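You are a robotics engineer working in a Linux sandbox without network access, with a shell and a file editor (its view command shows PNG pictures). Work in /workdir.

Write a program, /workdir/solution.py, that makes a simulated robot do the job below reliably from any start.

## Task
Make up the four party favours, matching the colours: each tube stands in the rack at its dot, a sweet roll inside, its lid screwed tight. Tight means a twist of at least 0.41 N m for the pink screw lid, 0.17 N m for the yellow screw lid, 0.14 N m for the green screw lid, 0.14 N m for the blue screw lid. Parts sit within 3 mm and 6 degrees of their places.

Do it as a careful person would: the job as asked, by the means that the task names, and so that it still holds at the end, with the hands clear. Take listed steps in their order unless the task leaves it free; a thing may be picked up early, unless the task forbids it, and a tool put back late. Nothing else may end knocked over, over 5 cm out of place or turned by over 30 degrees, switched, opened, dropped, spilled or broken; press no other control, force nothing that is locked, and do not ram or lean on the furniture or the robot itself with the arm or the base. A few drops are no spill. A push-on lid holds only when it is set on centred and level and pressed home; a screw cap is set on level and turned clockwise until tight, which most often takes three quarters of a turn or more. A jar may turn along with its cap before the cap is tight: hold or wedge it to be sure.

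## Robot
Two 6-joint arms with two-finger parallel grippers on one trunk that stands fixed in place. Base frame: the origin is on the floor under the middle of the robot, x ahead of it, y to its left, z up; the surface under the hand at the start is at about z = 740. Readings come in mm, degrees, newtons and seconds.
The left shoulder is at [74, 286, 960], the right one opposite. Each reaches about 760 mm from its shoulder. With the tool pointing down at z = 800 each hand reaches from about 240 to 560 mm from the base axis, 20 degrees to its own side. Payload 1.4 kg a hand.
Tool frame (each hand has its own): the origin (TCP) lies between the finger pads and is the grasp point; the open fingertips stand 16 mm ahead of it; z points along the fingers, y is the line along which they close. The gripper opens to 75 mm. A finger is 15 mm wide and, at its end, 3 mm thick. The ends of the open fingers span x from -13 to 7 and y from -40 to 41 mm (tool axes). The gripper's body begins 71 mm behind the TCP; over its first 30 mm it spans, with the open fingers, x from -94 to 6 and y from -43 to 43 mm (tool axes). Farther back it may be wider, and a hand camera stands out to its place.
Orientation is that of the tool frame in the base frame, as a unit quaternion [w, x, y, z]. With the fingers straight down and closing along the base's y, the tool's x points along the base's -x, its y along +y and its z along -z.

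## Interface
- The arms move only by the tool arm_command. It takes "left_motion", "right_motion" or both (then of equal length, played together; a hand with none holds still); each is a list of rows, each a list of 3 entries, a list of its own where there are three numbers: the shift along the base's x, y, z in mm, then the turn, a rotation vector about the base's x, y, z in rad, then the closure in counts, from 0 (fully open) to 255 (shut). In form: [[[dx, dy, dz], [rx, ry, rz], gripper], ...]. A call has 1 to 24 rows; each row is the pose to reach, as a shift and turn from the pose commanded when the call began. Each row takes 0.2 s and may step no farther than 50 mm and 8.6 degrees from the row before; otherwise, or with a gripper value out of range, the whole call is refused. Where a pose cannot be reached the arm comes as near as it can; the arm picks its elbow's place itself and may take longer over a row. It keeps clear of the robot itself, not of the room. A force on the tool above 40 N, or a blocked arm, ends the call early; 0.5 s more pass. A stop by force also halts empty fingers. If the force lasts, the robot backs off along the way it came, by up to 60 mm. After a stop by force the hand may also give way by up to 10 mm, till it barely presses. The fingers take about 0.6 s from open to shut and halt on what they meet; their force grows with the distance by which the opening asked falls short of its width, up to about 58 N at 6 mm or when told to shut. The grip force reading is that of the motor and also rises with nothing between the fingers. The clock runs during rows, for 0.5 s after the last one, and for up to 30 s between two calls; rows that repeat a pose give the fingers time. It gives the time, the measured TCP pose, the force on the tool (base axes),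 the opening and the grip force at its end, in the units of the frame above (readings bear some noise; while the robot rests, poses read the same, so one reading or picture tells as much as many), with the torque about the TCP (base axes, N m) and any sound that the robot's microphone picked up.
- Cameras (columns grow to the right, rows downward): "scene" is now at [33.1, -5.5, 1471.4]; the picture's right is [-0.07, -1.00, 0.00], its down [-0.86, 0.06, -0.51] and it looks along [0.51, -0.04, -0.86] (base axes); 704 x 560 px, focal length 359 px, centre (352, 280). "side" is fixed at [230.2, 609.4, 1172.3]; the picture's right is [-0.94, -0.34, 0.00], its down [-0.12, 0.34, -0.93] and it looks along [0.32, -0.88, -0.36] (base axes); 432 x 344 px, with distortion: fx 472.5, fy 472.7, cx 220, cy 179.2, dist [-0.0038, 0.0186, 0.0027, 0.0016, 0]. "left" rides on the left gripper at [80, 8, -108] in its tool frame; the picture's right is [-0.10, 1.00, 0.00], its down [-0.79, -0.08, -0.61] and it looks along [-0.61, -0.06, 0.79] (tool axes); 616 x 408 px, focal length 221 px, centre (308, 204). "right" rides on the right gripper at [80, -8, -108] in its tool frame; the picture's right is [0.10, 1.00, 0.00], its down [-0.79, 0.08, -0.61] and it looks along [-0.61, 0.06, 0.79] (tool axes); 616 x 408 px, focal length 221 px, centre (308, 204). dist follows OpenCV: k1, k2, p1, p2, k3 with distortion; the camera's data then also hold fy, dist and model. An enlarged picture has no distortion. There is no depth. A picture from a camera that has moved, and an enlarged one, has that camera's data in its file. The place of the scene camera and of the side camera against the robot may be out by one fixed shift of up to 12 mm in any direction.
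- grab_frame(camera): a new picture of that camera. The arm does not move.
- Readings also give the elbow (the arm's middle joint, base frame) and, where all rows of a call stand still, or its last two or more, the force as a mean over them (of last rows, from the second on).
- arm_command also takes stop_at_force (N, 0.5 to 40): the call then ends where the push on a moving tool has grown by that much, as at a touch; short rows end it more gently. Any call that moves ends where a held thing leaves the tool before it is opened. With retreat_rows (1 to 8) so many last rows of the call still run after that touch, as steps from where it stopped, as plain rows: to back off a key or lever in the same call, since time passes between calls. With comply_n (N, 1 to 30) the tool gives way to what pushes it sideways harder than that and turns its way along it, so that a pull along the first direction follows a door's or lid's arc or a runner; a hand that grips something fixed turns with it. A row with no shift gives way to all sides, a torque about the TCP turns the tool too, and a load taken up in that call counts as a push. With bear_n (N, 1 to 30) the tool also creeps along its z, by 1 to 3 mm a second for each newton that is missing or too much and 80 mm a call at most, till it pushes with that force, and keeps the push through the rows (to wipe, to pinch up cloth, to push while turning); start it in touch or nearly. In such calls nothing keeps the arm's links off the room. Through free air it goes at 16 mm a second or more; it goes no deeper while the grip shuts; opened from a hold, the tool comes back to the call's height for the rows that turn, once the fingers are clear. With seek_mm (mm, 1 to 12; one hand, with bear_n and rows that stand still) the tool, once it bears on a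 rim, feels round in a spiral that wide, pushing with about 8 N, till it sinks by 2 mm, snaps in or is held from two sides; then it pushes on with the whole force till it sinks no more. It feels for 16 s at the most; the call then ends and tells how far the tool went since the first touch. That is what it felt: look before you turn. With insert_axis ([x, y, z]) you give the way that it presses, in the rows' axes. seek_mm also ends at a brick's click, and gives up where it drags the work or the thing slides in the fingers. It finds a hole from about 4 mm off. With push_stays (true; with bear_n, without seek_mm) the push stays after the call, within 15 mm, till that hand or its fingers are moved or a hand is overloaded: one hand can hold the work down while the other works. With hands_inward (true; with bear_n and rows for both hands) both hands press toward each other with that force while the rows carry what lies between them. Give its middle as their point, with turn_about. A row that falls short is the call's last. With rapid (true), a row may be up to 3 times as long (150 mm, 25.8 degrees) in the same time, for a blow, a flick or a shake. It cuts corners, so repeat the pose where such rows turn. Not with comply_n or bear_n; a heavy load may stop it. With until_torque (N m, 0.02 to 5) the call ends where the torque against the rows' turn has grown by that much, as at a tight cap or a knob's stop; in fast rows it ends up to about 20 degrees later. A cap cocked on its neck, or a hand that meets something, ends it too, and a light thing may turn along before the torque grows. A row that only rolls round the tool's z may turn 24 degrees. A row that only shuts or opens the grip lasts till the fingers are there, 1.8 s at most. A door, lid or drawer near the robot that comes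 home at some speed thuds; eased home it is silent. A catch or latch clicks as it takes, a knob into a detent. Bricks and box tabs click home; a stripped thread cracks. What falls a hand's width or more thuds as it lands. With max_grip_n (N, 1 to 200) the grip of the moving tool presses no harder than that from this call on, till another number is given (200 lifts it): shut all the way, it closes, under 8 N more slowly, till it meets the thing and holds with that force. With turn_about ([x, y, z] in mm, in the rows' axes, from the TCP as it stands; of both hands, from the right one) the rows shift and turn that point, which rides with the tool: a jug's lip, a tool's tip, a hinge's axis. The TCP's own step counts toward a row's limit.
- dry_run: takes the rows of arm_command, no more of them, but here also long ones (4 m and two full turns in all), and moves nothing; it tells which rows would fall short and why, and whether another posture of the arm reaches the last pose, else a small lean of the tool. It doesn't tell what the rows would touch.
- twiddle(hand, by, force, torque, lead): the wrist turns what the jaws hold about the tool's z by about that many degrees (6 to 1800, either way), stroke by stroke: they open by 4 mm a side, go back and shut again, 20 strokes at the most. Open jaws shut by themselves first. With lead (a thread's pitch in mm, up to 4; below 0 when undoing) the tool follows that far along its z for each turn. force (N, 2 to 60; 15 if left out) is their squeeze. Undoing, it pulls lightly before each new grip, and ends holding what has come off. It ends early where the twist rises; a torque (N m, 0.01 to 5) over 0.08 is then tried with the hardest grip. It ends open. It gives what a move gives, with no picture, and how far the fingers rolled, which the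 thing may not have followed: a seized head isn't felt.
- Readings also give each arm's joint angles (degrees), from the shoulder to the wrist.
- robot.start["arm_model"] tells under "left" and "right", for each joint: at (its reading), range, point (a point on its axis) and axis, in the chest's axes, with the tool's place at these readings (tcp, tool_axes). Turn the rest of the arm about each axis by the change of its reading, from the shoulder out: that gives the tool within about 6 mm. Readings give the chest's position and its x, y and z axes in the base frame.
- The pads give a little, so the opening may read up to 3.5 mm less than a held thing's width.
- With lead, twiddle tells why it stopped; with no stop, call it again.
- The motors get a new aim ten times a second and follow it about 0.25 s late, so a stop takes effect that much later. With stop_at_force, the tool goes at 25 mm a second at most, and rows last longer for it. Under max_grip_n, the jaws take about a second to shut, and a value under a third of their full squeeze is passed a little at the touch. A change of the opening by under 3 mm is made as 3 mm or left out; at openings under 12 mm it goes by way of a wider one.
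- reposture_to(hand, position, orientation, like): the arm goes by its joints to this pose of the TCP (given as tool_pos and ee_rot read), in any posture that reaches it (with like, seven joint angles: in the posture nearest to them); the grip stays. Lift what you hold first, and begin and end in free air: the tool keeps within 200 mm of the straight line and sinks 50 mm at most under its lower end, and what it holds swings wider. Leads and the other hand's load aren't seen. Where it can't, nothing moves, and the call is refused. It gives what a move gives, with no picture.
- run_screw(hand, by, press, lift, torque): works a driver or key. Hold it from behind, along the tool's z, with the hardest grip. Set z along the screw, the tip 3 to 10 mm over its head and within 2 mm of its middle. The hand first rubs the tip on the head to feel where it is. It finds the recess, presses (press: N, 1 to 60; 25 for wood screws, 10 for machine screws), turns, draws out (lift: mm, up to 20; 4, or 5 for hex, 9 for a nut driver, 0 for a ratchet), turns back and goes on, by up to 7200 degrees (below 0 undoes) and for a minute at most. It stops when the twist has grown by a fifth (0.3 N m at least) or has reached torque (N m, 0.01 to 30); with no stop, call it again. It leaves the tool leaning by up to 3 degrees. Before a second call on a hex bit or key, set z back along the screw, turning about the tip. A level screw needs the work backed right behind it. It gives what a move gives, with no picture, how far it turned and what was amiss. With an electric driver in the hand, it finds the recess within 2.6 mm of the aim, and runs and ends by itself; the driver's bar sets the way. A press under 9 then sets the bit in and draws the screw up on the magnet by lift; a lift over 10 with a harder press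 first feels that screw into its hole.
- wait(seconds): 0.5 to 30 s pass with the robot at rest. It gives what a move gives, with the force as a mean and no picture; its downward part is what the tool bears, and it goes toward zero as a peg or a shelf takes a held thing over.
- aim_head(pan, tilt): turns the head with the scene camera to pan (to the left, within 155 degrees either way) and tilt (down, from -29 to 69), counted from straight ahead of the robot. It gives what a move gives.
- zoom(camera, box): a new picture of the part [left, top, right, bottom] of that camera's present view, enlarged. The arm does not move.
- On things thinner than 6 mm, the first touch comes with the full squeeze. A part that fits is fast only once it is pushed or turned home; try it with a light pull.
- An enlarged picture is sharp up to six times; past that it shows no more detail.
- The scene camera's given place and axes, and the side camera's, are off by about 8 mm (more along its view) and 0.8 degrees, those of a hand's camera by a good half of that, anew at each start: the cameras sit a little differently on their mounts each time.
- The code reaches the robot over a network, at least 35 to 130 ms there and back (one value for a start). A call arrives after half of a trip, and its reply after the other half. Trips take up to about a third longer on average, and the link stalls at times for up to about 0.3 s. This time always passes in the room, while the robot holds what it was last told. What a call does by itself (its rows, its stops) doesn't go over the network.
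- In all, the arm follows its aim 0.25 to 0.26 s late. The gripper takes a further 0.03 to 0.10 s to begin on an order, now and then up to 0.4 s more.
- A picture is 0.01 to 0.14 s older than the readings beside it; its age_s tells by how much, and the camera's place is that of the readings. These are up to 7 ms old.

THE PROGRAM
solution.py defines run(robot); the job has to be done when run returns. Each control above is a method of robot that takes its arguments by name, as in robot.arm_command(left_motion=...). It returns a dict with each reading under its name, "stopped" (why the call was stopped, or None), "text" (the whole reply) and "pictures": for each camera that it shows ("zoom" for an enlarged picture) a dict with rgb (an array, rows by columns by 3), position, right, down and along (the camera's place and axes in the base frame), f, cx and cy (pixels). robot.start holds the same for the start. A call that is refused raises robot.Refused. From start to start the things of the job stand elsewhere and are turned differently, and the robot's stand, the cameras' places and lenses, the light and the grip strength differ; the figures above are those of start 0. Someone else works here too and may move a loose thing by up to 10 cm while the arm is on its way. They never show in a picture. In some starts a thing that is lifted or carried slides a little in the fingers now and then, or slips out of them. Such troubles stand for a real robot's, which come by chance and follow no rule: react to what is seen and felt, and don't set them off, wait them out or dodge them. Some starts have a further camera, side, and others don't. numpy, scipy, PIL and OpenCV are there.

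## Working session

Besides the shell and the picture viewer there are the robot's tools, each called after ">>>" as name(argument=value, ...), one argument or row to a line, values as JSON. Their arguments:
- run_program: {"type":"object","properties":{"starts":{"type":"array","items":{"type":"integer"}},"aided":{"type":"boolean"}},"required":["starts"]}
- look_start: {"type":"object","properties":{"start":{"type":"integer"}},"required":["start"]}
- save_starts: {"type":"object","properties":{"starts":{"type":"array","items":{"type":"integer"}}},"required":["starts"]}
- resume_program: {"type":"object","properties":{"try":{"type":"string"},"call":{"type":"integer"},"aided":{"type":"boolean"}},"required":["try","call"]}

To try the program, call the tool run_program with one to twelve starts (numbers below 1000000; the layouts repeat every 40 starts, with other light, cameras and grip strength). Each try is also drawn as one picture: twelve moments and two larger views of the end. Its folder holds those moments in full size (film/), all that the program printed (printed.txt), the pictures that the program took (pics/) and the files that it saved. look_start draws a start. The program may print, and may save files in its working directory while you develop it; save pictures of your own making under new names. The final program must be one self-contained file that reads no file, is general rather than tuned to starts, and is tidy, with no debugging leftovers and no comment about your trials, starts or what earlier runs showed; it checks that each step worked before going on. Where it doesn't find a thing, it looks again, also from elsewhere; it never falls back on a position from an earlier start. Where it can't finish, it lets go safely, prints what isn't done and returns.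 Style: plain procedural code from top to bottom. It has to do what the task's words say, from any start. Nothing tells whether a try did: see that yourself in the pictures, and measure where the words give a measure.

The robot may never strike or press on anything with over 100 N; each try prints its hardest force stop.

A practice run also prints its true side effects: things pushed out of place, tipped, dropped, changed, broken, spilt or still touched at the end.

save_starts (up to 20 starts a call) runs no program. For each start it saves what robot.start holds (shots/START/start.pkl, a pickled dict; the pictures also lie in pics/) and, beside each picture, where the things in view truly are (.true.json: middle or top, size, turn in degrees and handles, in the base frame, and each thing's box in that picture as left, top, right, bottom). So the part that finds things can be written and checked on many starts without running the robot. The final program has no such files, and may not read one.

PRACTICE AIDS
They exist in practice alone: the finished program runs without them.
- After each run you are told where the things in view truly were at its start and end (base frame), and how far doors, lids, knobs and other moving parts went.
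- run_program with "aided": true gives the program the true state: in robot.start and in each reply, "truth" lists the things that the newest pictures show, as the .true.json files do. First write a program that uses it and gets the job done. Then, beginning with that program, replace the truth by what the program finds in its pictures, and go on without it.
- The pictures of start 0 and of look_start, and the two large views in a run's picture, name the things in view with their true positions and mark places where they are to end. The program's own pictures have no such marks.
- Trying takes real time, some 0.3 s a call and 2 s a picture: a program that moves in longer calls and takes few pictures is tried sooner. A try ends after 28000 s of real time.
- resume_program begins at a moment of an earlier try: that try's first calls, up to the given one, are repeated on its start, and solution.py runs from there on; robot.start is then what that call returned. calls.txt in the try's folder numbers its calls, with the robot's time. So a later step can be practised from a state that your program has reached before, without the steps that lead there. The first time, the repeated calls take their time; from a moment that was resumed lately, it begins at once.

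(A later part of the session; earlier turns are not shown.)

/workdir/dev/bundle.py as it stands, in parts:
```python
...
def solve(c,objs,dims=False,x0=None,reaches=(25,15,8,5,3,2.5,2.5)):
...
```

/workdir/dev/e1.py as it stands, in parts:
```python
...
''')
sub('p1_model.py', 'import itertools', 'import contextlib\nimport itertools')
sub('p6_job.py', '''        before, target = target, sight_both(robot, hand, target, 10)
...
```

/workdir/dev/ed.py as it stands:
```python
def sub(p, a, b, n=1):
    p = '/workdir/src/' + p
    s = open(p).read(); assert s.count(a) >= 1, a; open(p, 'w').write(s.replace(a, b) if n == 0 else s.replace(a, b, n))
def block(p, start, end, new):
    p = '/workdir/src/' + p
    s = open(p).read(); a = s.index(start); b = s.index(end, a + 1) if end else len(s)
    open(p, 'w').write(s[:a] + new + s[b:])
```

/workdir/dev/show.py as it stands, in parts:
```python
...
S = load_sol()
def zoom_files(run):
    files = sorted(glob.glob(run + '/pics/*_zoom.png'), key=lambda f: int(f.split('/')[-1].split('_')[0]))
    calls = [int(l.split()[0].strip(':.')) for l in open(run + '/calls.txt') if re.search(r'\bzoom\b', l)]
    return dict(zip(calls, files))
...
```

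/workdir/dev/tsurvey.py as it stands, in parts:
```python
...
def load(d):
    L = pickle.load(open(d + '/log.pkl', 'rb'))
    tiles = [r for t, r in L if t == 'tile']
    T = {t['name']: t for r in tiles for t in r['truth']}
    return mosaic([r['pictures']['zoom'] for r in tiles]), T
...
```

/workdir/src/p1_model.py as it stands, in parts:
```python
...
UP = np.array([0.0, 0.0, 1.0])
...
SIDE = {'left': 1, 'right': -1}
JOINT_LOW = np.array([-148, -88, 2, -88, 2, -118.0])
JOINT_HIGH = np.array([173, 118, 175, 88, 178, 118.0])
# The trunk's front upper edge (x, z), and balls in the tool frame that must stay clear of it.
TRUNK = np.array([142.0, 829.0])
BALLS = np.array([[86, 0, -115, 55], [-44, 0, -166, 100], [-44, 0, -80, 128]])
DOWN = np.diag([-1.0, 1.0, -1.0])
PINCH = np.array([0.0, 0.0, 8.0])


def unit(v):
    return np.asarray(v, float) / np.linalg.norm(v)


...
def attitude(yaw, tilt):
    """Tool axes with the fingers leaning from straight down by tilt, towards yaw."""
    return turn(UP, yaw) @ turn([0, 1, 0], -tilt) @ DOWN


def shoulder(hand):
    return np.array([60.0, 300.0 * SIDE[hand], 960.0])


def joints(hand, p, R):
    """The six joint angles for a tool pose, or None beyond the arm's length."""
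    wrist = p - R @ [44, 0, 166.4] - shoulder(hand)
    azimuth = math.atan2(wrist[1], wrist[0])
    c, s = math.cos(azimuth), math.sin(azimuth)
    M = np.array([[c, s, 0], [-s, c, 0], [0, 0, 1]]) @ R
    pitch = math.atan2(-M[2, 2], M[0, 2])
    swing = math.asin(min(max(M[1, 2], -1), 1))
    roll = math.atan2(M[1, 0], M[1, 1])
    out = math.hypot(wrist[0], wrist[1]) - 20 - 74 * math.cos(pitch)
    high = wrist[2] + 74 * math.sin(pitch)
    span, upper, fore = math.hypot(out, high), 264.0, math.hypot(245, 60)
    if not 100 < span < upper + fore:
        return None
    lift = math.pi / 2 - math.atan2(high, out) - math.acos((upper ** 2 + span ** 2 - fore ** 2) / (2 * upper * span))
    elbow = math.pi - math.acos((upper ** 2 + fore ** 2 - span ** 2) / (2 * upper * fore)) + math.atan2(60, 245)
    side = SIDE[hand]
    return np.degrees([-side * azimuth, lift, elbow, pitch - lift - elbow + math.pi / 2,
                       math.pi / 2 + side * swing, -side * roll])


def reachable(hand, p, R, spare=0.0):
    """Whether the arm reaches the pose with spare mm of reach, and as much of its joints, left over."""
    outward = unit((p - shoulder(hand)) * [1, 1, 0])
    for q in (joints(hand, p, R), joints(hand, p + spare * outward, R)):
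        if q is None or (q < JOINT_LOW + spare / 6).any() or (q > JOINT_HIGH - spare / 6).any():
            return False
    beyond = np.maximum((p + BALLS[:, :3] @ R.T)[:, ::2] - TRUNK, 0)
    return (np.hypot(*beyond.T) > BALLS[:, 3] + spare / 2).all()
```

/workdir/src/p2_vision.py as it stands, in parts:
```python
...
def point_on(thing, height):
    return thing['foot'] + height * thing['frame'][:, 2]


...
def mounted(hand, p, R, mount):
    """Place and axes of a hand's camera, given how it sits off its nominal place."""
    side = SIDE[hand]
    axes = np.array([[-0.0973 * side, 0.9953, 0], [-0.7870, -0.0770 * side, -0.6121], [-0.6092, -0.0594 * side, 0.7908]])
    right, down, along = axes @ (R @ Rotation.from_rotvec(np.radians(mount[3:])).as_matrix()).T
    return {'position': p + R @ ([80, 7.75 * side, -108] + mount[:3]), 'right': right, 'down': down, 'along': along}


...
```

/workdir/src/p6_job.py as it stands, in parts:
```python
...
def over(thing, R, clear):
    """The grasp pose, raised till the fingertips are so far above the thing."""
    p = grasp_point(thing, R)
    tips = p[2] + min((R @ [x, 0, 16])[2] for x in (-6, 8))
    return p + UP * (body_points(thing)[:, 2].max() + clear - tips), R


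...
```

```bash
cd /workdir/dev; ls -la; cat km.py; cat acc.py; cat off2.py; cat show.py; cat lg.py; cat ed.py; ls ../runs | tail -20
```

```text
total 4264
drwxr-xr-x  2 agent agent    4096 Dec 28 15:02 .
drwxr-xr-x 10 agent agent    4096 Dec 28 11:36 ..
-rw-r--r--  1 agent agent    2293 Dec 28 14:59 acc.py
-rw-r--r--  1 agent agent    2213 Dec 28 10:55 base.py
-rw-r--r--  1 agent agent    3093 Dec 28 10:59 bundle.py
-rw-r--r--  1 agent agent    1336 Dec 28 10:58 col.py
-rw-r--r--  1 agent agent    1053 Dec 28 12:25 crop.py
-rw-r--r--  1 agent agent    1738 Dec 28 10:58 dims.py
-rw-r--r--  1 agent agent   20546 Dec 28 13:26 e1.py
-rw-r--r--  1 agent agent     762 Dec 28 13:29 e2.py
-rw-r--r--  1 agent agent    4065 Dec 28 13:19 e3.py
-rw-r--r--  1 agent agent    1694 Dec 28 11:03 e4.py
-rw-r--r--  1 agent agent     980 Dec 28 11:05 e5.py
-rw-r--r--  1 agent agent    1041 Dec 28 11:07 e6.py
-rw-r--r--  1 agent agent    1541 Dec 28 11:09 e7.py
-rw-r--r--  1 agent agent     709 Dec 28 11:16 e8.py
-rw-r--r--  1 agent agent     362 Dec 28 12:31 ed.py
-rw-r--r--  1 agent agent    2474 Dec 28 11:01 exp_lib.py
-rw-r--r--  1 agent agent    2468 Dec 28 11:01 exp_lib2.py
-rw-r--r--  1 agent agent    1764 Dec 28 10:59 fing.py
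-rw-r--r--  1 agent agent    2676 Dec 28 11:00 fing2.py
-rw-r--r--  1 agent agent     800 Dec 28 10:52 kin.py
-rw-r--r--  1 agent agent    2252 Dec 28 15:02 km.py
-rw-r--r--  1 agent agent     475 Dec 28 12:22 lg.py
-rw-r--r--  1 agent agent 1999841 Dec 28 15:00 m.png
-rw-r--r--  1 agent agent 1372417 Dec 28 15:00 m1.png
-rw-r--r--  1 agent agent  673910 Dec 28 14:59 m2.png
-rw-r--r--  1 agent agent     663 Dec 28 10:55 mont.py
-rw-r--r--  1 agent agent    1779 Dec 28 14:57 off.py
-rw-r--r--  1 agent agent     733 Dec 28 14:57 off2.py
-rw-r--r--  1 agent agent   66940 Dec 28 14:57 offs.pkl
-rw-r--r--  1 agent agent    1540 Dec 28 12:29 pr.py
-rw-r--r--  1 agent agent    2116 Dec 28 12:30 pr2.py
-rw-r--r--  1 agent agent    1875 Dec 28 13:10 probe.py
-rw-r--r--  1 agent agent     557 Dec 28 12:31 refit.py
-rw-r--r--  1 agent agent     931 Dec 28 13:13 resume.py
-rw-r--r--  1 agent agent     659 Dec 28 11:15 rk.py
lrwxrwxrwx  1 agent agent       7 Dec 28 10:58 runs -> ../runs
lrwxrwxrwx  1 agent agent       8 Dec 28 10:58 shots -> ../shots
-rw-r--r--  1 agent agent    1985 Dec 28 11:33 show.py
-rw-r--r--  1 agent agent    1058 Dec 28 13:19 sv.py
-rw-r--r--  1 agent agent     830 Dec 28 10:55 t1.py
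-rw-r--r--  1 agent agent     519 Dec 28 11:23 t2.py
-rw-r--r--  1 agent agent     951 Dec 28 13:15 t3.py
-rw-r--r--  1 agent agent     756 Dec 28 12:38 t4.py
-rw-r--r--  1 agent agent     410 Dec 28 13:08 t5.py
-rw-r--r--  1 agent agent     758 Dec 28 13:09 t6.py
-rw-r--r--  1 agent agent     541 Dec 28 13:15 t7.py
-rw-r--r--  1 agent agent     721 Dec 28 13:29 t8.py
-rw-r--r--  1 agent agent     918 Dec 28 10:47 tab.py
-rw-r--r--  1 agent agent    1255 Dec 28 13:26 tplan.py
-rw-r--r--  1 agent agent    3754 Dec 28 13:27 ts1.txt
-rw-r--r--  1 agent agent    4257 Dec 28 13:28 ts2.txt
-rw-r--r--  1 agent agent    1436 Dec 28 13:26 tsim.py
-rw-r--r--  1 agent agent    1407 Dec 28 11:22 tsurvey.py
-rw-r--r--  1 agent agent    1012 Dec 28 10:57 v2.py
-rw-r--r--  1 agent agent    3687 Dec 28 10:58 vis0.py
-rw-r--r--  1 agent agent    4764 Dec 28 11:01 vis1.py
import pickle,numpy as np,math
from show import S
from scipy.optimize import minimize
np.set_printoptions(precision=2,suppress=True,linewidth=200)
UP=S.UP
D=pickle.load(open('offs.pkl','rb'))
def twists(hand,p,R):
    q=S.joints(hand,p,R); wrist=p-R@[44,0,166.4]
    out=S.unit((wrist-S.shoulder(hand))*[1,1,0]); across=np.cross(UP,out)
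    hinge=S.shoulder(hand)+20*out; elbow=hinge+264*S.turn(across,q[1])@UP
    swing=S.unit(np.cross(across,R[:,2]))
    axes=np.radians([UP,across,across,across,swing,R[:,2]])
    pts=np.array([S.shoulder(hand),hinge,elbow,wrist-74*np.cross(swing,across),wrist,wrist])
    return q,axes,pts,out
def H(d):
    q,axes,pts,out=twists(d['hand'],d['p'],d['R'])
    J=np.vstack([np.cross(axes,d['seen']-pts).T, np.degrees(np.cross(axes,UP)).T[:2]])
    lever=(d['p']-pts)@out/400
    return np.hstack([J,J*(q-[20,35,80,35,90,0])/60,(J*lever)[:,1:4].sum(1,keepdims=True),np.eye(5)[:,:3]])
def y(d): return np.r_[d['true']-d['seen'],-np.degrees(d['axis'][:2])]
sets={k:[(H(d),y(d),d) for d in rows if np.linalg.norm(y(d)[:3])<75 and d['kind']!='lid'] for k,rows in D.items()}
def run(th,show=False):
    s=np.exp(th); pri=np.r_[s[0],s[1],s[1],s[2],s[2],s[2],s[3],s[4],s[4],s[5],s[5],s[5],s[6],[s[7]]*3]; nll=0; E=[]
    for k,rows in sets.items():
        P=np.diag(pri**2); x=np.zeros(len(pri)); last=np.zeros(5)
        for i,(h,z,d) in enumerate(rows):
            N=np.diag(np.array([s[8]]*3+[s[9]*(2 if d['kind']=='roll' else 1)]*2)**2); C=h@P@h.T+N; r=z-h@x
            nll+=0.5*(r@np.linalg.solve(C,r)+np.linalg.slogdet(C)[1]); K=P@h.T@np.linalg.inv(C); x=x+K@r; P=P-K@h@P
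            E.append([i,np.linalg.norm(r[:3]),np.linalg.norm(r[3:]),np.linalg.norm((z-last)[:3]),np.linalg.norm((z-last)[3:]),r@np.linalg.solve(C,r),np.sqrt(np.trace(C[:3,:3]))]); last=z
            if show and k==('41','right'): print(d['call'],d['kind'],z,r,np.sqrt(np.diag(C)))
    if show:
        E=np.array(E)
        for a,b in((0,0),(1,1),(2,3),(4,7),(8,99)):
            e=E[(E[:,0]>=a)&(E[:,0]<=b)]; print(a,b,len(e),'rms',np.sqrt((e[:,1:]**2).mean(0)),'max',e[:,1:].max(0))
    return nll
th=np.log([.5,.5,1.5,1,1,1,.5,2,1.5,.4]); r=minimize(run,th,method='L-BFGS-B',options={'maxiter':25}); print(np.exp(r.x),r.fun); run(r.x,True)
from show import *
np.set_printoptions(precision=2,suppress=True,linewidth=200)
N={'tube':'banded tube','filled':'banded tube','capped':'banded tube','roll':'sweet roll','lid':'screw lid'}
def pairs(runs,load,target):
    out=[]
    for run in runs:
        log=pickle.load(open(run+'/fits.pkl','rb'))[0]; Z=zoom_files(run); by={}
        for e in log: by.setdefault(e[0],{})[e[3]['kind']]=e
        for call,d in by.items():
            if load in d and target in d:
                tr=d[load][5]; c=d[load][3]['colour']; a=tr.get(c+' '+N[load]); b=tr.get(c+' '+N[target]) if target!='rack' else tr.get('brown favour rack')
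                if a and b and a['call']==call==b['call'] and b['tilt']==0 and a['tilt']<12 and d[target][4]>0.4:
                    out.append((run,call,Z[call],d[load][1],d[load][3],d[target][3],a,b))
    return out
def cam_of(e): return S.develop({**e[3],'rgb':cv2.imread(e[2])[:,:,::-1].copy()})
if __name__=='__main__':
    P=[e for e in pairs(sorted(glob.glob('/workdir/runs/021*')),'lid','filled') if 840<e[6]['centre'][2]<856]
    seen=set(); Q=[]
    for e in P:
        k=(e[0],e[4]['colour'],e[1]//40)
        if sum(1 for s in Q if (s[0],s[4]['colour'],s[1]//40)==k)<2: Q.append(e)
    print(len(P),len(Q)); cams=[cam_of(e) for e in Q]
    def test(lean,LID,show=False):
        S.LID=LID; E=[]
        for e,cam in zip(Q,cams):
            lid,q=S.fit(cam,e[4],lean); tube=e[5]
            if lean>1: lid,q=S.fit(cam,lid,lean)
            d=S.onto(tube['frame'][:,2],S.UP)@(S.point_on(lid,9)-S.point_on(tube,45))-(np.array(e[6]['centre'])-e[7]['centre'])
            v=S.unit((lid['foot']-cam['position'])*[1,1,0]); w=np.cross(S.UP,v)
            rel=S.onto(tube['frame'][:,2],S.UP)@lid['frame'][:,2]
            E.append([d@v,d@w,d[2],np.degrees(rel@v),np.degrees(rel@w),e[6]['tilt'],q])
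            if show: print(e[0][-2:],e[1],lid['colour'],np.array(E[-1]),'elev %.0f'%(90-S.angle_between(cam['position']-lid['foot'],S.UP)))
        E=np.array(E); print(lean,LID,'median',np.median(E,0),'sd',1.48*np.median(abs(E-np.median(E,0)),0)[:5],'worst',abs(E[:,0]).max().round(1))
    test(0.1,(20.3,0,17.6,True)); test(4,(20.3,0,17.6,True),True)
    for L in ((20.3,0.4,17.6),(20.3,0,17.2),(20.3,0.4,17.2),(20.2,0.2,17.4),(20.4,0.2,17.4)): test(4,(*L,True))
from off import *
import pickle
D={}
for run in sorted(glob.glob('/workdir/runs/021_*')):
    ds=data(run)
    for hand in S.SIDE:
        last=None; rows=[]
        for d in ds:
            if d['hand']==hand and abs(d['true'][2]-{'lid':749,'roll':778}.get(d['kind'],785))<1.5 and (last is None or np.linalg.norm(d['p']-last)>60) and S.joints(hand,d['p'],d['R']) is not None:
                last=d['p']; rows.append(d)
        D[run[-2:],hand]=rows
        o=np.array([d['seen']-d['true'] for d in rows]); l=np.array([np.degrees(np.arccos(d['axis'][2])) for d in rows if d['kind']!='lid'])
        print(run[-2:],hand,len(rows),'min',o.min(0),'max',o.max(0),'lean %.1f-%.1f'%(l.min(),l.max()))
pickle.dump(D,open('offs.pkl','wb'))
# show.py run cols scale call...   -> dev/m.png with fitted edges
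import sys, glob, pickle, re, cv2, numpy as np
sys.path.insert(0, '/workdir')
import importlib.util
def load_sol():
    src = ''.join(open(f).read() for f in sorted(glob.glob('/workdir/src/p[1-9]_*.py')))
    import types
    m = types.ModuleType('sol'); exec(compile(src, 'sol', 'exec'), m.__dict__); return m
S = load_sol()
def zoom_files(run):
    files = sorted(glob.glob(run + '/pics/*_zoom.png'), key=lambda f: int(f.split('/')[-1].split('_')[0]))
    calls = [int(l.split()[0].strip(':.')) for l in open(run + '/calls.txt') if re.search(r'\bzoom\b', l)]
    return dict(zip(calls, files))
def picture(run, call):
    return cv2.imread(zoom_files(run)[call])[:, :, ::-1].copy()
if __name__ == '__main__':
    run = glob.glob('/workdir/runs/' + sys.argv[1] + '*')[0]
    cols, sc = int(sys.argv[2]), float(sys.argv[3])
    log = pickle.load(open(run + '/fits.pkl', 'rb'))[0]
    ims = []
    for c in sys.argv[4:]:
        plain = c.endswith('p'); c = int(c.rstrip('p'))
        im = picture(run, c)[:, :, ::-1].copy()
        k = sc * 616 / im.shape[1]
        im = cv2.resize(im, None, fx=k, fy=k, interpolation=cv2.INTER_AREA)
        last = {}
        for call, cam, exp, seen, q, truth in log:
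            if call == c and not plain: last[seen['kind']] = (cam, seen, q)
        for cam, seen, q in last.values():
            for u in S.project(cam, S.thing_edges(cam['position'], seen, True)[0]):
                cv2.circle(im, tuple(int(v) for v in np.clip((u + .5) * k, -9999, 9999)), 1, (0, 0, 255), -1)
        cv2.putText(im, str(c), (5, 18), 0, 0.6, (0, 255, 255), 2)
        canvas = np.zeros((int(sc * 410), int(sc * 617), 3), np.uint8); h = min(canvas.shape[0], im.shape[0]); canvas[:h, :im.shape[1]] = im[:h]
        ims.append(canvas)
    while len(ims) % cols: ims.append(ims[0] * 0)
    cv2.imwrite('/workdir/dev/m.png', np.vstack([np.hstack(ims[i:i + cols]) for i in range(0, len(ims), cols)]))
# lg.py run from to  : compact log between calls
import sys,glob,re
run=glob.glob('/workdir/runs/'+sys.argv[1]+'*')[0]; a,b=int(sys.argv[2]),int(sys.argv[3]); skip=sys.argv[4] if len(sys.argv)>4 else None
n=0; prev=None
for l in open(run+'/log.txt'):
    m=re.search(r'#(\d+)',l)
    if m: n=int(m.group(1))
    if a<=n<=b and not (skip and re.search(skip,l)):
        l=re.sub(r'\s+',' ',l.strip()).replace('[ ','[').replace(' ]',']').replace("'",'')
        print(l[:230])
def sub(p, a, b, n=1):
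    p = '/workdir/src/' + p
    s = open(p).read(); assert s.count(a) >= 1, a; open(p, 'w').write(s.replace(a, b) if n == 0 else s.replace(a, b, n))
def block(p, start, end, new):
    p = '/workdir/src/' + p
    s = open(p).read(); a = s.index(start); b = s.index(end, a + 1) if end else len(s)
    open(p, 'w').write(s[:a] + new + s[b:])
015_start6
016_start3
017_start3
017_start5
018_start41
018_start42
018_start43
018_start44
018_start45
018_start46
019_start46
020_start46
021_start40
021_start41
021_start42
021_start43
021_start44
021_start45
021_start46
021_start47
```

```bash
cd /workdir/dev; cat off.py; python3 - <<'E'
import pickle,numpy as np
from show import S
np.set_printoptions(precision=1,suppress=True,linewidth=200)
D=pickle.load(open('offs.pkl','rb'))
for d in D['41','right']:
    print(d['call'],d['kind'],d['p'],'q',S.joints('right',d['p'],d['R']),'seen-true',d['seen']-d['true'],np.degrees(d['axis'][:2]))
log=pickle.load(open('../runs/021_start42/fits.pkl','rb'))[0]
print(log[30][0],log[30][5][next(iter(log[30][5]))])
E
```

```text
# true-vs-seen offsets of standing things for each hand, with the camera pose
import pickle,sys,glob,re,numpy as np
from show import S
np.set_printoptions(precision=1,suppress=True,linewidth=200)
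N={'tube':'banded tube','filled':'banded tube','capped':'banded tube','roll':'sweet roll','lid':'screw lid'}
def data(run):
    log,H=pickle.load(open(run+'/fits.pkl','rb'))
    hands={}
    last=None
    for l in open(run+'/log.txt'):
        m=re.match(r'\s*#(\d+) \S+ ([lr]) ',l)
        if m: last={'l':'left','r':'right'}[m.group(2)]
        m=re.match(r'\s*fit #(\d+)',l)
        if m: hands[int(m.group(1))]=last
    out=[]
    for call,cam,exp,seen,q,truth in log:
        if seen['kind'] in('rack',) or q<0.6 or call not in hands: continue
        t=truth.get(seen['colour']+' '+N[seen['kind']])
        if not t or t['call']!=call or t['tilt'] not in (0,180): continue
        h={'lid':9,'roll':38}.get(seen['kind'],45)
        hand=hands[call]; m=S.mounted(hand,np.zeros(3),np.eye(3),H[hand]['mount'])
        A=np.array([cam[k] for k in('right','down','along')]).T; B=np.array([m[k] for k in('right','down','along')]).T
        R=A@np.linalg.inv(B); u,_,vt=np.linalg.svd(R); R=u@vt; p=cam['position']-R@m['position']
        out.append(dict(call=call,hand=hand,p=p,R=R,kind=seen['kind'],seen=S.point_on(seen,h),axis=seen['frame'][:,2],true=np.array(t['centre']),q=q))
    return out
if __name__=='__main__':
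    run=glob.glob('/workdir/runs/'+sys.argv[1]+'*')[0]; last=None
    for d in data(run):
        if d['hand']==sys.argv[2] and d['kind']!='lid' and (last is None or np.linalg.norm(d['p']-last)>50):
            last=d['p']; print(d['call'],d['kind'],d['p'].round(),'q',S.joints(d['hand'],d['p'],d['R']),'off',d['seen']-d['true'],'lean',np.degrees(d['axis'][:2]))
15 roll [ 500.2 -182.1  869. ] q [ 15.5  21.3 111.9   6.9  92.1   2.7] seen-true [ 5.5  7.6 16.4] [-7.  -1.4]
26 tube [437.5 140.6 948.6] q [49.7 47.3 50.8 43.4 91.2  1.4] seen-true [ 2.1 30.9 22. ] [-4.2 -4.8]
291 roll [ 462.4 -121.4  887.6] q [ 23.9  16.3 114.1   9.6  89.8  -0.1] seen-true [ 6.  12.9 18. ] [-6.9 -2.8]
304 tube [422.3 181.9 976.2] q [53.8 60.9 19.5 59.7 93.8  4.1] seen-true [14.1 50.5 45.8] [-5.2 -7.2]
503 capped [431.9 189.8 907.7] q [53.8 46.3 68.1 15.4 94.6  3.5] seen-true [-3.6 27.1 25.1] [-3.7 -5.4]
571 roll [519.7 -99.7 889.8] q [23.6 45.7 61.2 53.2 90.  -0.8] seen-true [10.  14.   9.6] [-6.  -1.9]
583 tube [382.4 120.5 948.9] q [52.5 57.7 25.9 74.3 90.9  4.1] seen-true [13.6 48.1 30.6] [-5.8 -7.1]
601 roll [528.6 -97.7 888.1] q [ 24.3  50.9  51.9  60.9 101.3  34.4] seen-true [12.  14.2  8.9] [-6.5 -1.4]
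613 tube [397.5 135.8 951. ] q [ 51.   62.8  16.2  76.2  78.2 -31. ] seen-true [15.5 49.7 31.6] [-5.1 -6.6]
633 roll [530.9 -98.3 888.9] q [ 23.   25.9 106.2  -1.8  89.1  -0.8] seen-true [ 2.9 12.4 20.7] [-7.7 -3.4]
645 tube [373.7 117.9 954.6] q [54.5 23.5 93.1 14.7 95.5  3.6] seen-true [-1.7 32.5 22.8] [-3.1 -4.7]
67 {'name': 'brown favour rack', 'centre': [626.0, 9.0, 757.0], 'size': [270.0, 72.0, 34.0], 'yaw': -87.0, 'tilt': 0, 'foot_top_z': [740.0, 774.0], 'call': 67}
```

```bash
cd /workdir/runs; for r in 021*; do echo -n "$r: "; awk '/^STEP/{if(s)printf "%s:%d/%d ",s,n,l; s=""; if($0~/lid -> /)s="L"$NF; if($0~/capped -> rack/)s="R"$NF; n=0;l=0} /> sink/{n++} /both:/{l++} END{print ""}' $r/log.txt; done; du -sh /workdir/runs; df -h /workdir | tail -1
```

```text
021_start40: L0:2/6 R30:2/6 L30:2/6 R40:0/10 R65:5/37 L10:2/8 R40:3/9 L0:2/5 R40:0/2 R50:2/6 R30:2/5 R40:0/4 R30:0/1 R40:1/4 R40:0/4 
021_start41: L20:1/3 L30:2/8 R30:5/21 L0:2/5 R50:1/15 R65:0/0 L10:0/0 
021_start42: L30:3/9 R40:3/11 L10:0/1 L10:0/1 L0:2/7 R58:3/14 L20:2/6 R50:2/5 L0:2/6 
021_start43: L0:2/9 R40:3/27 R50:7/33 L10:3/10 R40:3/12 L10:0/1 L0:2/5 R30:2/5 L20:2/7 
021_start44: L30:2/6 L10:6/28 L0:0/0 L10:2/5 R40:2/8 
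021_start45: L10:2/8 R30:2/9 L30:2/7 R30:2/6 L0:0/1 L0:0/1 L30:2/5 R30:2/5 L0:0/2 R30:0/11 R40:2/7 R40:2/7 R40:2/5 R40:2/9 R40:2/9 R40:2/6 R40:2/7 R40:2/9 R40:2/7 R40:2/5 R40:2/5 R40:2/6 R40:2/5 R40:2/6 R40:2/7 R40:2/7 R40:2/7 R40:2/6 R40:2/6 R40:2/5 R40:2/5 R40:2/7 R40:2/6 R40:2/7 R40:2/6 R40:2/5 R40:3/11 R40:2/6 R40:2/9 R40:2/7 R40:2/6 R40:2/5 R40:2/7 R40:2/7 R40:2/8 R40:2/7 R40:2/6 R40:2/7 R40:2/6 R40:2/5 R40:2/6 R40:2/7 R40:2/7 R40:2/7 R40:2/6 R40:2/6 R40:2/6 R40:2/6 R40:3/11 R40:2/10 R40:2/5 R40:2/7 R40:2/5 R40:2/6 R40:2/7 R40:2/6 R40:3/10 R40:2/7 R40:2/6 R40:2/6 R40:2/9 R40:2/5 R40:2/6 R40:2/6 R40:2/9 R40:2/6 R40:2/6 R40:2/5 R40:2/8 R40:2/10 
021_start46: L10:4/16 R50:2/8 L10:2/6 R58:3/14 L30:0/9 L40:2/6 R58:2/8 L20:2/6 
021_start47: L30:2/6 R40:5/25 L30:2/8 R50:2/6 L0:0/1 L0:0/2 L0:0/0 L10:0/0 L10:2/6 R40:3/13 L20:6/34 L30:6/24 L30:1/4 L20:0/1 
2.4G	/workdir/runs
/dev/vda        252G  4.0G   78G   5% /
```

```bash
cd /workdir/dev; grep -n -E "^SURVEY|^STEP|TROUBLE|true" ../runs/021_start45/log.txt | tail -8 | cut -c1-330; grep -c TROUBLE ../runs/021_start45/log.txt; python3 - <<'E'
import json,glob
f=sorted(glob.glob('/workdir/runs/021_start42/pics/*'))[:12]; print(f)
print(open([x for x in f if x.endswith('json')][-1]).read()[:1500])
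E
ls /workdir/runs/021_start42
```

```text
5195:   true blue lid [317, -55, 761] y178 t90 | roll [278, -199, 782] y169 t0 | tube [278, -202, 785] y108 t0
5196:STEP pink left room 34 capped -> rack [536.6  -1.3 748. ] tilt 40
5262:SURVEY #3266 drift [30.9 -1.9  0. ] [array([ 1.2, -0.2,  2.1]), array([-2.5,  6.1,  5. ])] rack [560.9 -97.3] p:cap[540  -2]0.80 y:cap[556 -66]0.60 g:cap[ 577 -129]0.62 b:lid/87[318 -62]0.50,fil[ 279 -196]0.40
5263:   true pink lid [539, -1, 832] y-11 t0 | roll [536, -1, 790] y-70 t0 | tube [539, -1, 793] y153 t0
5264:   true yellow lid [556, -65, 832] y-135 t0 | roll [559, -65, 790] y-8 t0 | tube [556, -65, 793] y-115 t0
5265:   true green lid [574, -128, 832] y-47 t0 | roll [576, -129, 790] y105 t0 | tube [574, -128, 793] y136 t0
5266:   true blue lid [317, -55, 761] y178 t90 | roll [278, -199, 782] y169 t0 | tube [278, -202, 785] y108 t0
5267:STEP pink left room 34 capped -> rack [537.   -1.3 748. ] tilt 40
8
['/workdir/runs/021_start42/pics/000_left.json', '/workdir/runs/021_start42/pics/000_left.png', '/workdir/runs/021_start42/pics/000_right.json', '/workdir/runs/021_start42/pics/000_right.png', '/workdir/runs/021_start42/pics/000_scene.json', '/workdir/runs/021_start42/pics/000_scene.png', '/workdir/runs/021_start42/pics/000_side.json', '/workdir/runs/021_start42/pics/000_side.png', '/workdir/runs/021_start42/pics/003_zoom.json', '/workdir/runs/021_start42/pics/003_zoom.png', '/workdir/runs/021_start42/pics/008_zoom.json', '/workdir/runs/021_start42/pics/008_zoom.png']
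{"position": [224.4, 295.9, 1088.5], "right": [0.8237, 0.567, 0.0015], "down": [0.4459, -0.6494, 0.6161], "along": [0.3503, -0.5068, -0.7877], "f": 523.2, "cx": 308.0, "cy": 223.0, "age_s": 0.1}
calls.txt
film
film.png
fits.pkl
log.txt
pics
printed.txt
solution.py
```

```bash
cd /workdir/dev; grep -h -E "fit #.*filled" ../runs/021_start42/log.txt | awk '{print $2,$5,$6}' | tr '\n' ';' | cut -c1-900; python3 show.py 021_start42 3 0.75 263 294 69p; cp m.png m1.png; python3 show.py 021_start47 3 0.75 470 602p 60p 2>&1 | tail -1; grep -h -E "fit #.*filled" ../runs/021_start47/log.txt | awk '{print $2,$5,$6}' | tr '\n' ';' | cut -c1-500
```

```text
#54 m0.65 q1.03;#57 m0.66 q1.13;#59 m0.61 q1.15;#61 m0.63 q1.09;#63 m0.58 q1.10;#65 m0.61 q1.13;#67 m0.61 q1.13;#69 m0.64 q1.07;#71 m0.70 q1.18;#263 m0.54 q0.28;#263 m0.58 q0.39;#294 m0.57 q0.35;#294 m0.58 q0.43;#322 m0.46 q0.88;#325 m0.30 q1.00;#327 m0.36 q0.95;#329 m0.33 q0.96;#331 m0.33 q0.97;#333 m0.42 q1.13;#335 m0.47 q1.07;#540 m0.58 q0.97;#543 m0.47 q1.04;#545 m0.52 q1.09;#547 m0.51 q1.06;#549 m0.50 q1.06;#551 m0.48 q1.12;#758 m0.41 q0.90;#761 m0.29 q0.99;#763 m0.32 q1.00;#765 m0.33 q0.97;#767 m0.41 q1.04;#769 m0.45 q1.12;
KeyError: 60
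#58 m0.65 q1.01;#58 m0.64 q1.01;#61 m0.67 q1.08;#63 m0.66 q1.12;#65 m0.64 q1.11;#67 m0.66 q1.12;#69 m0.63 q1.12;#293 m0.43 q1.01;#296 m0.39 q0.98;#298 m0.31 q1.04;#300 m0.33 q1.00;#302 m0.33 q1.03;#304 m0.36 q0.98;#306 m0.37 q1.07;#308 m0.39 q1.06;#470 m0.74 q0.33;#470 m0.71 q0.67;#499 m0.50 q0.40;#499 m0.75 q0.34;#502 m0.66 q0.69;#502 m0.57 q0.55;#602 m0.54 q0.27;#602 m0.64 q0.17;#630 m0.54 q0.95;#633 m0.45 q1.05;#635 m0.42 q1.04;#637 m0.42 q1.03;#639 m0.42 q1.08;#641 m0.43 q1.07;#778 m0.51 q0.
```

```bash
cd /workdir/dev; python3 show.py 021_start42 3 0.8 263p 294p 69p 325p 335p 545p
```

```text
(no output)
```

View /workdir/dev/m.png

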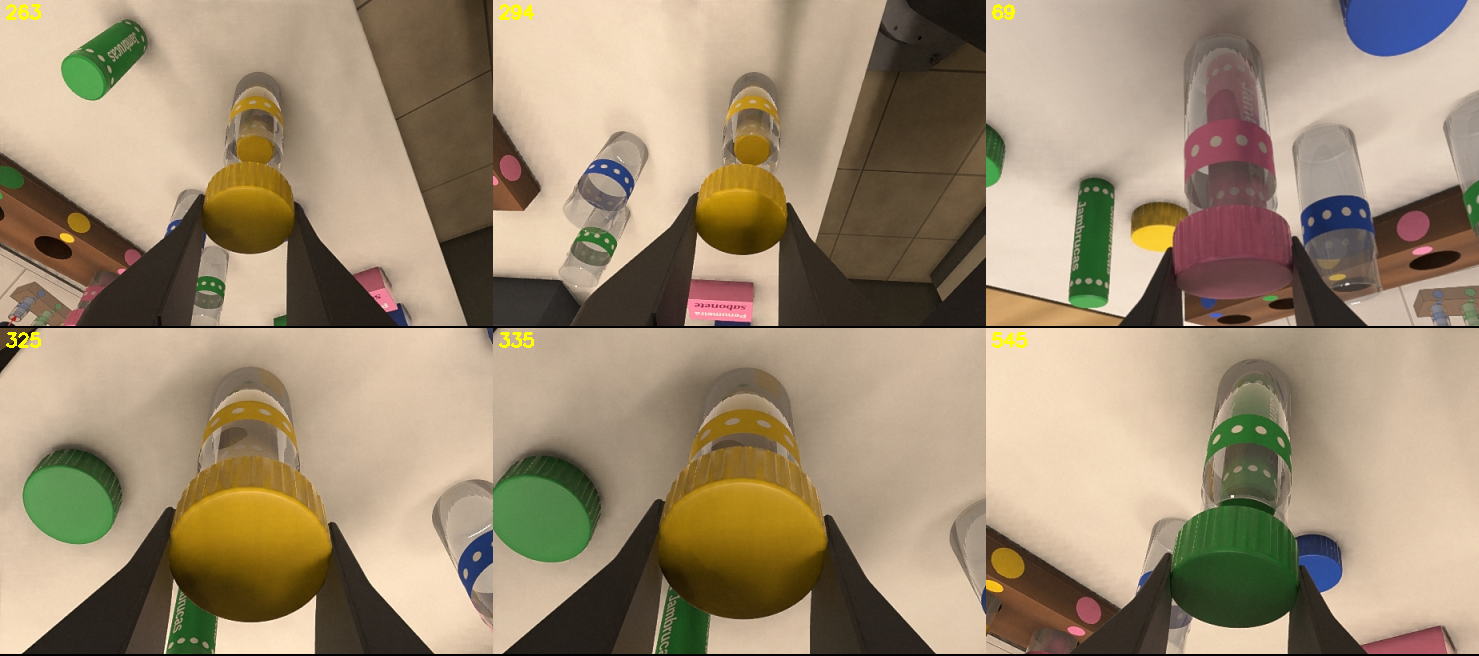

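```bash
cd /workdir/dev; cp -r ../src ../bak/src4; time python3 km.py | cut -c1-200; cat tsim.py; cat sv.py; cat t8.py; cat resume.py
```

```text
[0.41 0.1  1.95 0.21 0.42 0.25 0.3  5.62 1.99 0.31] 580.7818436921992
15 roll [ -5.53  -7.62 -16.44   7.04   1.36] [ -5.53  -7.62 -16.44   7.04   1.36] [11.94 10.78  8.43  2.16  2.07]
26 tube [ -2.08 -30.95 -22.04   4.17   4.84] [-0.1  -5.43 -2.5   0.3   0.74] [4.74 4.1  4.7  0.71 0.73]
291 roll [ -6.04 -12.88 -18.01   6.87   2.77] [ 1.63  0.69 -0.98  1.35  0.45] [2.59 2.52 2.66 0.71 0.68]
304 tube [-14.07 -50.46 -45.82   5.21   7.22] [-14.96 -19.08 -19.47   1.22   2.  ] [2.98 2.7  3.08 0.4  0.43]
503 capped [  3.62 -27.13 -25.11   3.71   5.38] [ 2.52  3.64  4.77 -0.31 -0.42] [2.49 2.52 2.45 0.42 0.45]
571 roll [-10.01 -14.05  -9.65   6.04   1.89] [10.77  4.97  5.79 -0.78 -0.88] [2.49 2.43 2.22 0.66 0.75]
583 tube [-13.59 -48.09 -30.6    5.82   7.1 ] [-3.59 -7.94 -7.72  0.48  1.14] [2.42 2.4  2.3  0.41 0.41]
601 roll [-12.04 -14.22  -8.86   6.47   1.43] [ 8.63  5.03  6.58 -1.01 -1.4 ] [2.32 2.23 2.17 0.66 0.66]
613 tube [-15.5  -49.7  -31.58   5.12   6.58] [-4.57 -8.05 -7.04 -0.44  0.26] [2.23 2.27 2.25 0.35 0.39]
633 roll [ -2.86 -12.35 -20.7    7.74   3.36] [-2.46 -1.59 -1.59  2.48  1.11] [2.27 2.2  2.24 0.65 0.65]
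645 tube [  1.72 -32.48 -22.82   3.14   4.72] [ 1.46  0.68  0.43 -0.56 -0.43] [2.17 2.24 2.24 0.35 0.36]
0 0 15 rms [ 7.86  2.58  7.86  2.58  7.36 18.77] max [18.95  7.17 18.95  7.17 26.8  19.56]
1 1 15 rms [4.79 1.36 8.87 2.02 4.72 6.74] max [12.37  4.27 24.24  4.51 14.55  8.26]
2 3 30 rms [ 7.25  0.94 11.    1.65 22.76  4.7 ] max [ 31.09   2.35  47.44   4.82 106.68   6.16]
4 7 42 rms [ 4.12  0.69 12.16  1.75  9.1   4.13] max [13.2   2.4  40.28  5.71 34.48  5.74]
8 99 33 rms [ 3.4   0.67 12.18  1.81  8.08  3.8 ] max [11.63  2.71 42.28  5.32 29.21  4.49]
exec(open('/workdir/dev/tplan.py').read())
for f in ('p5_motion','p6_job'): exec(open(f'/workdir/src/{f}.py').read())
def tilt_of(R): return round(angle_between(R[:, 2], -UP))
for n in [int(a) for a in sys.argv[1:]] or range(40):
    try: w = world_of(n)
    except KeyError as e: print(n, 'missing', e); continue
    tight = set(); out = []; t0 = time.time()
    for _ in range(40):
        plan = choose_step(w, tight, dict.fromkeys(COLOURS, 0))
        if not plan: break
        c = plan['colour']; P = w['parts'][c]
        if 'screw' in plan:
            m = plan_meeting(w, plan['hand'], plan['screw']); tight.add(c)
            out.append('S%s[%s]' % (plan['hand'][0], m and '%d,%d' % (m['foot'][2], m['yaws'][0] - m['yaws'][1])))
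        else:
            t = plan['thing']; out.append('%s.%s%s%s%d/%d' % (c[0], t['kind'][0], '' if plan['target'] else '>', plan['hand'][0].upper(), tilt_of(plan['end']), min(plan['room'], 99)))
            if plan['target'] is None: P[t['kind']] = {**t, 'foot': plan['there']['foot']}
            elif t['kind'] == 'roll': del P['roll']; P['filled'] = {**P.pop('tube'), 'kind': 'filled'}
            elif t['kind'] == 'lid': del P['lid']; P['capped'] = {**P.pop('filled'), 'kind': 'capped'}
            else: P['racked'] = {**P.pop('capped'), 'foot': plan['there']['foot']}
    print(n, 'OK' if all('racked' in p for p in w['parts'].values()) else 'STUCK', '%.0fs' % (time.time() - t0), *out)
# scene pictures of a run
from show import *
import json, time
np.set_printoptions(precision=1,suppress=True,linewidth=200)
def part(run,call):
    f=zoom_files(run)[call]; j=json.load(open(f[:-4]+'.json')); return f,j
def mosaic(run,calls):
    parts=[]
    for c in calls:
        f,j=part(run,c); parts.append({**{k:np.array(j[k],float) for k in ('position','right','down','along','f','cx','cy')},'rgb':picture(run,c)})
    a=parts[0]; h,w=a['rgb'].shape[:2]
    W=int(max(a['cx']-p['cx'] for p in parts)+w); H=int(max(a['cy']-p['cy'] for p in parts)+h)
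    rgb=np.zeros((H,W,3),np.uint8)
    for p in parts: cv2.warpAffine(p['rgb'],np.array([[1,0,a['cx']-p['cx']],[0,1,a['cy']-p['cy']]]),(W,H),rgb,borderMode=cv2.BORDER_TRANSPARENT)
    return S.develop({**a,'rgb':rgb})
def tell(P): return ' '.join('%s%s%s t%.2f'%(k,'' if S.upright(t) else '/%d'%S.heading(t['frame'][:,2]),S.point_on(t,S.BULK[t['kind']][1]/2)[:2].astype(int),t.get('trust',1)) for k,t in P.items())
if __name__=='__main__':
    run='/workdir/runs/018_start46'; print(part(run,208)[1])
from sv import *
run='/workdir/runs/018_start46'; rack=None
for calls,cols in (((11,12),S.COLOURS),((53,54),['pink']),((95,96),['pink']),((208,209),['pink']),((588,589),S.COLOURS)):
    cam=mosaic(run,calls); rack=S.find_rack(cam,rack)
    for c in cols:
        for fallen in (False,True):
            t0=time.time(); P=S.find_parts(cam,c,rack,S.STAGES,fallen); print(calls,c,tell(P),'%.1fs'%(time.time()-t0))
for n in range(41,46):
    run=f'/workdir/runs/018_start{n}'; z=sorted(zoom_files(run)); calls=[c for c in z if c>10][:2]
    if n==45: calls=[13,14]
    cam=mosaic(run,calls); rack=S.find_rack(cam,None); print(n,rack['foot'])
    for c in S.COLOURS: print('  ',c,tell(S.find_parts(cam,c,rack,S.STAGES,True)))
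# resume.py run probe.py : build solution.py = src + dbg + state + probe
import sys, pickle, glob, numpy as np
run=glob.glob('/workdir/runs/'+sys.argv[1]+'*')[0]
H=pickle.load(open(run+'/fits.pkl','rb'))[1]
src=''.join(open(f).read() for f in sorted(glob.glob('/workdir/src/p[1-9]_*.py')))
state='''

def _restore(robot):
    NOW.update(robot.start)
    for hand, mount, shift in %r:
        HANDS[hand] = {'closure': 0, 'load': None, 'width': 0, 'origin': None, 'beside': False, 'mount': np.array(mount), 'shift': np.zeros(3)}
    NOW.update(robot.wait(seconds=0.5))
    robot.start['pictures'] = {h: robot.grab_frame(camera=h)['pictures'][h] for h in SIDE}
    NOW['scene'] = robot.grab_frame(camera='scene')['pictures']['scene']
''' % [(h, H[h]['mount'].round(3).tolist(), H[h]['shift'].round(1).tolist()) for h in H]
open('/workdir/solution.py','w').write(src+state+open(sys.argv[2]).read()+open('/workdir/src/dbg.py').read())
real	0m2.410s
user	0m4.021s
sys	0m0.083s
```

```bash
cd /workdir/dev; python3 - <<'E'
from ed import *
sub('p1_model.py',"JOINT_LOW = np.array([-148, -88, 2, -88, 2, -118.0])\nJOINT_HIGH = np.array([173, 118, 175, 88, 178, 118.0])\n",
"""# The elbow is kept well short of straight, where the arm is weak and its readings are poor.
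JOINT_LOW = np.array([-148, -88, 36, -88, 2, -118.0])
JOINT_HIGH = np.array([173, 118, 170, 88, 178, 118.0])
JOINT_MIDDLE = np.array([20, 35, 80, 35, 90, 0.0])
WRIST = np.array([44, 0, 166.4])
""")
sub('p1_model.py',"PINCH = np.array([0.0, 0.0, 8.0])\n","""PINCH = np.array([0.0, 0.0, 8.0])
# What sets the readings apart from the map. For each arm: every joint's zero, the change of that over
# 60 degrees, and a shift; for both: the shift of the map. First their likely sizes, then their values.
ERROR_SIZES = np.array(([0.5, 0.4, 0.4, 2, 2, 2] + [0.4] * 6 + [5] * 3) * 2 + [18, 18])
ERRORS = np.zeros(len(ERROR_SIZES))
""")
block('p1_model.py','def joints(',None,'''def joints(hand, p, R):
    """The six joint angles for a tool pose; beyond the arm's length the elbow is straight."""
    wrist = p - R @ WRIST - shoulder(hand)
    azimuth = math.atan2(wrist[1], wrist[0])
    c, s = math.cos(azimuth), math.sin(azimuth)
    M = np.array([[c, s, 0], [-s, c, 0], [0, 0, 1]]) @ R
    pitch = math.atan2(-M[2, 2], M[0, 2])
    swing = math.asin(min(max(M[1, 2], -1), 1))
    roll = math.atan2(M[1, 0], M[1, 1])
    out = math.hypot(wrist[0], wrist[1]) - 20 - 74 * math.cos(pitch)
    high = wrist[2] + 74 * math.sin(pitch)
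    upper, fore = 264.0, math.hypot(245, 60)
    span = min(max(math.hypot(out, high), 100), upper + fore - 0.01)
    lift = math.pi / 2 - math.atan2(high, out) - math.acos((upper ** 2 + span ** 2 - fore ** 2) / (2 * upper * span))
    elbow = math.pi - math.acos((upper ** 2 + fore ** 2 - span ** 2) / (2 * upper * fore)) + math.atan2(60, 245)
    side = SIDE[hand]
    return np.degrees([-side * azimuth, lift, elbow, pitch - lift - elbow + math.pi / 2,
                       math.pi / 2 + side * swing, -side * roll])


def error_effects(hand, p, R, lever=0.0):
    """How each of the errors shifts a point that rides with the tool, and how it turns it, in rad."""
    q, wrist = joints(hand, p, R), p - R @ WRIST
    out = unit((wrist - shoulder(hand)) * [1, 1, 0])
    across = np.array([-out[1], out[0], 0])
    pitched = unit(R[:, 2] - (R[:, 2] @ across) * across)
    hinge = shoulder(hand) + 20 * out
    elbow = hinge + 264 * (math.cos(math.radians(q[1])) * UP + math.sin(math.radians(q[1])) * out)
    pivots = np.array([shoulder(hand), hinge, elbow, wrist - 74 * pitched, wrist, wrist])
    axes = np.radians([UP, across, across, across, pitched[2] * out - (pitched @ out) * UP, R[:, 2]])
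    turns = np.hstack([np.cross(axes, p + lever - pivots), axes]).T
    own = np.hstack([turns, turns * (q - JOINT_MIDDLE) / 60, np.eye(6, 3)])
    return np.hstack([own * (hand == 'left'), own * (hand == 'right'), np.eye(6, 2)])


def on_map(hand, p, R):
    """The pose on the map at which a hand is when it reads this pose."""
    error = error_effects(hand, p, R) @ ERRORS
    return p + error[:3], Rotation.from_rotvec(error[3:]).as_matrix() @ R


def as_read(hand, p, R, rounds=3):
    """The pose that a hand reads when it is at this pose on the map."""
    read = p, R
    for _ in range(rounds):
        error = error_effects(hand, *read) @ ERRORS
        read = p - error[:3], Rotation.from_rotvec(-error[3:]).as_matrix() @ R
    return read


def reachable(hand, p, R, spare=0.0):
    """Whether the arm reaches the pose with spare mm of reach, and some of each joint's range, left over."""
    p, R = as_read(hand, p, R, 1)
    outward = unit((p - shoulder(hand)) * [1, 1, 0])
    for q in (joints(hand, p, R), joints(hand, p + spare * outward, R)):
        if (q < JOINT_LOW + spare / 4).any() or (q > JOINT_HIGH - spare / 4).any():
            return False
    beyond = np.maximum((p + BALLS[:, :3] @ R.T)[:, ::2] - TRUNK, 0)
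    return (np.hypot(*beyond.T) > BALLS[:, 3] + spare * 0.7).all()
''')
E
cat > bench0.py <<'E'
# build pseudo truth for all logged hand pictures of aided runs -> bench.pkl
import pickle,sys,glob,re,numpy as np
from show import S,zoom_files
from scipy.spatial.transform import Rotation
np.set_printoptions(precision=1,suppress=True,linewidth=200)
N={'tube':'banded tube','filled':'banded tube','capped':'banded tube','roll':'sweet roll','lid':'screw lid'}
H0={'lid':9,'roll':38,'rack':17}
out=[]
for run in sorted(glob.glob('/workdir/runs/021_*')):
    log,H=pickle.load(open(run+'/fits.pkl','rb')); Z=zoom_files(run); hands={}; last=None
    for l in open(run+'/log.txt'):
        m=re.match(r'\s*#(\d+) \S+ ([lr]) ',l)
        if m: last={'l':'left','r':'right'}[m.group(2)]
        m=re.match(r'\s*fit #(\d+)',l)
        if m: hands[int(m.group(1))]=last
    by={}
    for call,cam,exp,seen,q,truth in log:
        if call>1000 or call not in hands: continue
        t=truth.get('brown favour rack' if seen['kind']=='rack' else seen['colour']+' '+N[seen['kind']])
        if not t or t['call']!=call: continue
        hand=hands[call]; m=S.mounted(hand,np.zeros(3),np.eye(3),H[hand]['mount'])
        A=np.array([cam[k] for k in('right','down','along')]).T; B=np.array([m[k] for k in('right','down','along')]).T
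        u,_,vt=np.linalg.svd(A@np.linalg.inv(B)); R=u@vt; p=cam['position']-R@m['position']
        e=by.setdefault(call,dict(run=run[-2:],call=call,file=Z[call],cam=cam,hand=hand,p=p,R=R,things={},truth={k:v for k,v in truth.items() if v['call']==call}))
        if seen['kind'] not in e['things'] or q>e['things'][seen['kind']]['q']: e['things'][seen['kind']]=dict(seen=seen,q=q,true=t)
    rows=[]; lastp={}
    for e in by.values():
        for k,d in e['things'].items():
            t=d['true']
            if d['q']>0.75 and t['tilt']==0 and abs(t['centre'][2]-{'lid':749,'roll':778,'rack':757}.get(k,785))<1.5 and np.linalg.norm(e['p']-lastp.get(e['hand'],0))>25:
                lastp[e['hand']]=e['p']; pt=S.point_on(d['seen'],H0.get(k,45)); ax=d['seen']['frame'][:,2]
                E=S.error_effects(e['hand'],e['p'],e['R'],pt-e['p']); sg=np.r_[2,2,2,[np.radians(20 if k=='lid' else 0.6)]*3]
                rows.append((np.vstack([E[:3],np.cross(E[3:].T,ax).T])/sg[:,None],np.r_[t['centre']-pt,S.UP-ax]/sg,k))
    A=np.array([r[0] for r in rows]); y=np.array([r[1] for r in rows]); x=np.zeros(32)
    for _ in range(8):
        w=1/(1+((y-A@x)**2).sum(1)/12); x=np.linalg.solve(np.einsum('n,nij,nik->jk',w,A,A)+np.diag(S.ERROR_SIZES**-2.),np.einsum('n,nij,ni->j',w,A,y))
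    r=y-A@x; print(run[-2:],len(rows),'rms mm',2*np.sqrt((r[:,:3]**2).mean(0)),'lean',{k:round(0.6*float(np.sqrt((r[[q[2]==k for q in rows],3:5]**2).mean())),2) for k in set(q[2] for q in rows) if k!='lid'},x[:6],x[15:21])
    S.ERRORS[:]=x
    for e in by.values():
        p,R=S.on_map(e['hand'],e['p'],e['R']); D=R@e['R'].T; f=lambda v:p+D@(v-e['p'])
        e['cam']={**e['cam'],'position':f(e['cam']['position']),**{k:D@e['cam'][k] for k in('right','down','along')}}
        for d in e['things'].values(): d['seen']={**d['seen'],'foot':f(d['seen']['foot']),'frame':D@d['seen']['frame']}
        e['p'],e['R']=p,R; out.append(e)
pickle.dump(out,open('bench.pkl','wb')); print(len(out))
E
python3 bench0.py; python3 - <<'E'
from show import S
import numpy as np,time
p=np.array([450,100,850.]);R=S.attitude(-20,20);t=time.time()
for _ in range(2000): S.reachable('left',p,R,14)
print((time.time()-t)/2, 'ms')
E
```

```text
40 57 rms mm [0.8 1.1 1.7] lean {'capped': 0.17, 'filled': 0.27, 'roll': 0.72, 'rack': 0.54, 'tube': 0.24} [-0.2  0.2  0.   0.9 -0.5  4.5] [ 0.5  0.   0.1 -0.7  1.3  2.2]
41 42 rms mm [3.2 4.5 4.8] lean {'capped': 0.28, 'filled': 0.12, 'roll': 0.78, 'rack': 0.84, 'tube': 0.9} [-0.3 -0.1 -0.1  0.7 -1.7 -0. ] [ 0.1  0.4 -0.2  6.4 -1.  -1.1]
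42 54 rms mm [0.8 1.1 0.8] lean {'capped': 0.14, 'filled': 0.18, 'roll': 0.4, 'rack': 0.44, 'tube': 0.16} [-0.2 -0.2 -0.1 -0.4 -1.  -1.9] [ 0.2  0.1 -0.1  0.3  0.7 -2.9]
43 49 rms mm [1.1 0.9 1.4] lean {'capped': 0.17, 'filled': 0.27, 'roll': 0.55, 'rack': 0.66, 'tube': 0.22} [ 0.  -0.   0.  -0.1 -0.3 -0.2] [ 0.8  0.  -0.1 -0.6  2.1 -0.4]
44 9 rms mm [0.8 0.8 0.5] lean {'filled': 0.21, 'tube': 0.17, 'roll': 0.47} [ 0.2 -0.   0.  -2.7  0.5 -1.2] [0. 0. 0. 0. 0. 0.]
45 46 rms mm [1.1 1.  1.2] lean {'capped': 0.1, 'filled': 0.31, 'roll': 0.61, 'rack': 0.61, 'tube': 0.21} [ 0.  -0.  -0.1  0.1 -0.   0.7] [ 0.   0.2  0.   1.4  0.2 -4.7]
46 61 rms mm [0.7 1.1 1.9] lean {'capped': 0.17, 'filled': 0.42, 'roll': 0.6, 'rack': 0.41, 'tube': 0.19} [-0.2  0.   0.1  1.8 -1.9  0.3] [0.7 0.  0.2 1.5 1.3 1.6]
47 34 rms mm [0.9 0.9 1.1] lean {'capped': 0.19, 'filled': 0.2, 'roll': 0.6, 'rack': 0.36, 'tube': 0.23} [ 1.   0.  -0.   1.   4.  -0.6] [ 0.   0.1  0.1  0.6  0.1 -1.6]
1487Traceback (most recent call last):
  File "<stdin>", line 4, in <module>
  File "sol", line 151, in reachable
TypeError: as_read() takes 2 positional arguments but 4 were given
```

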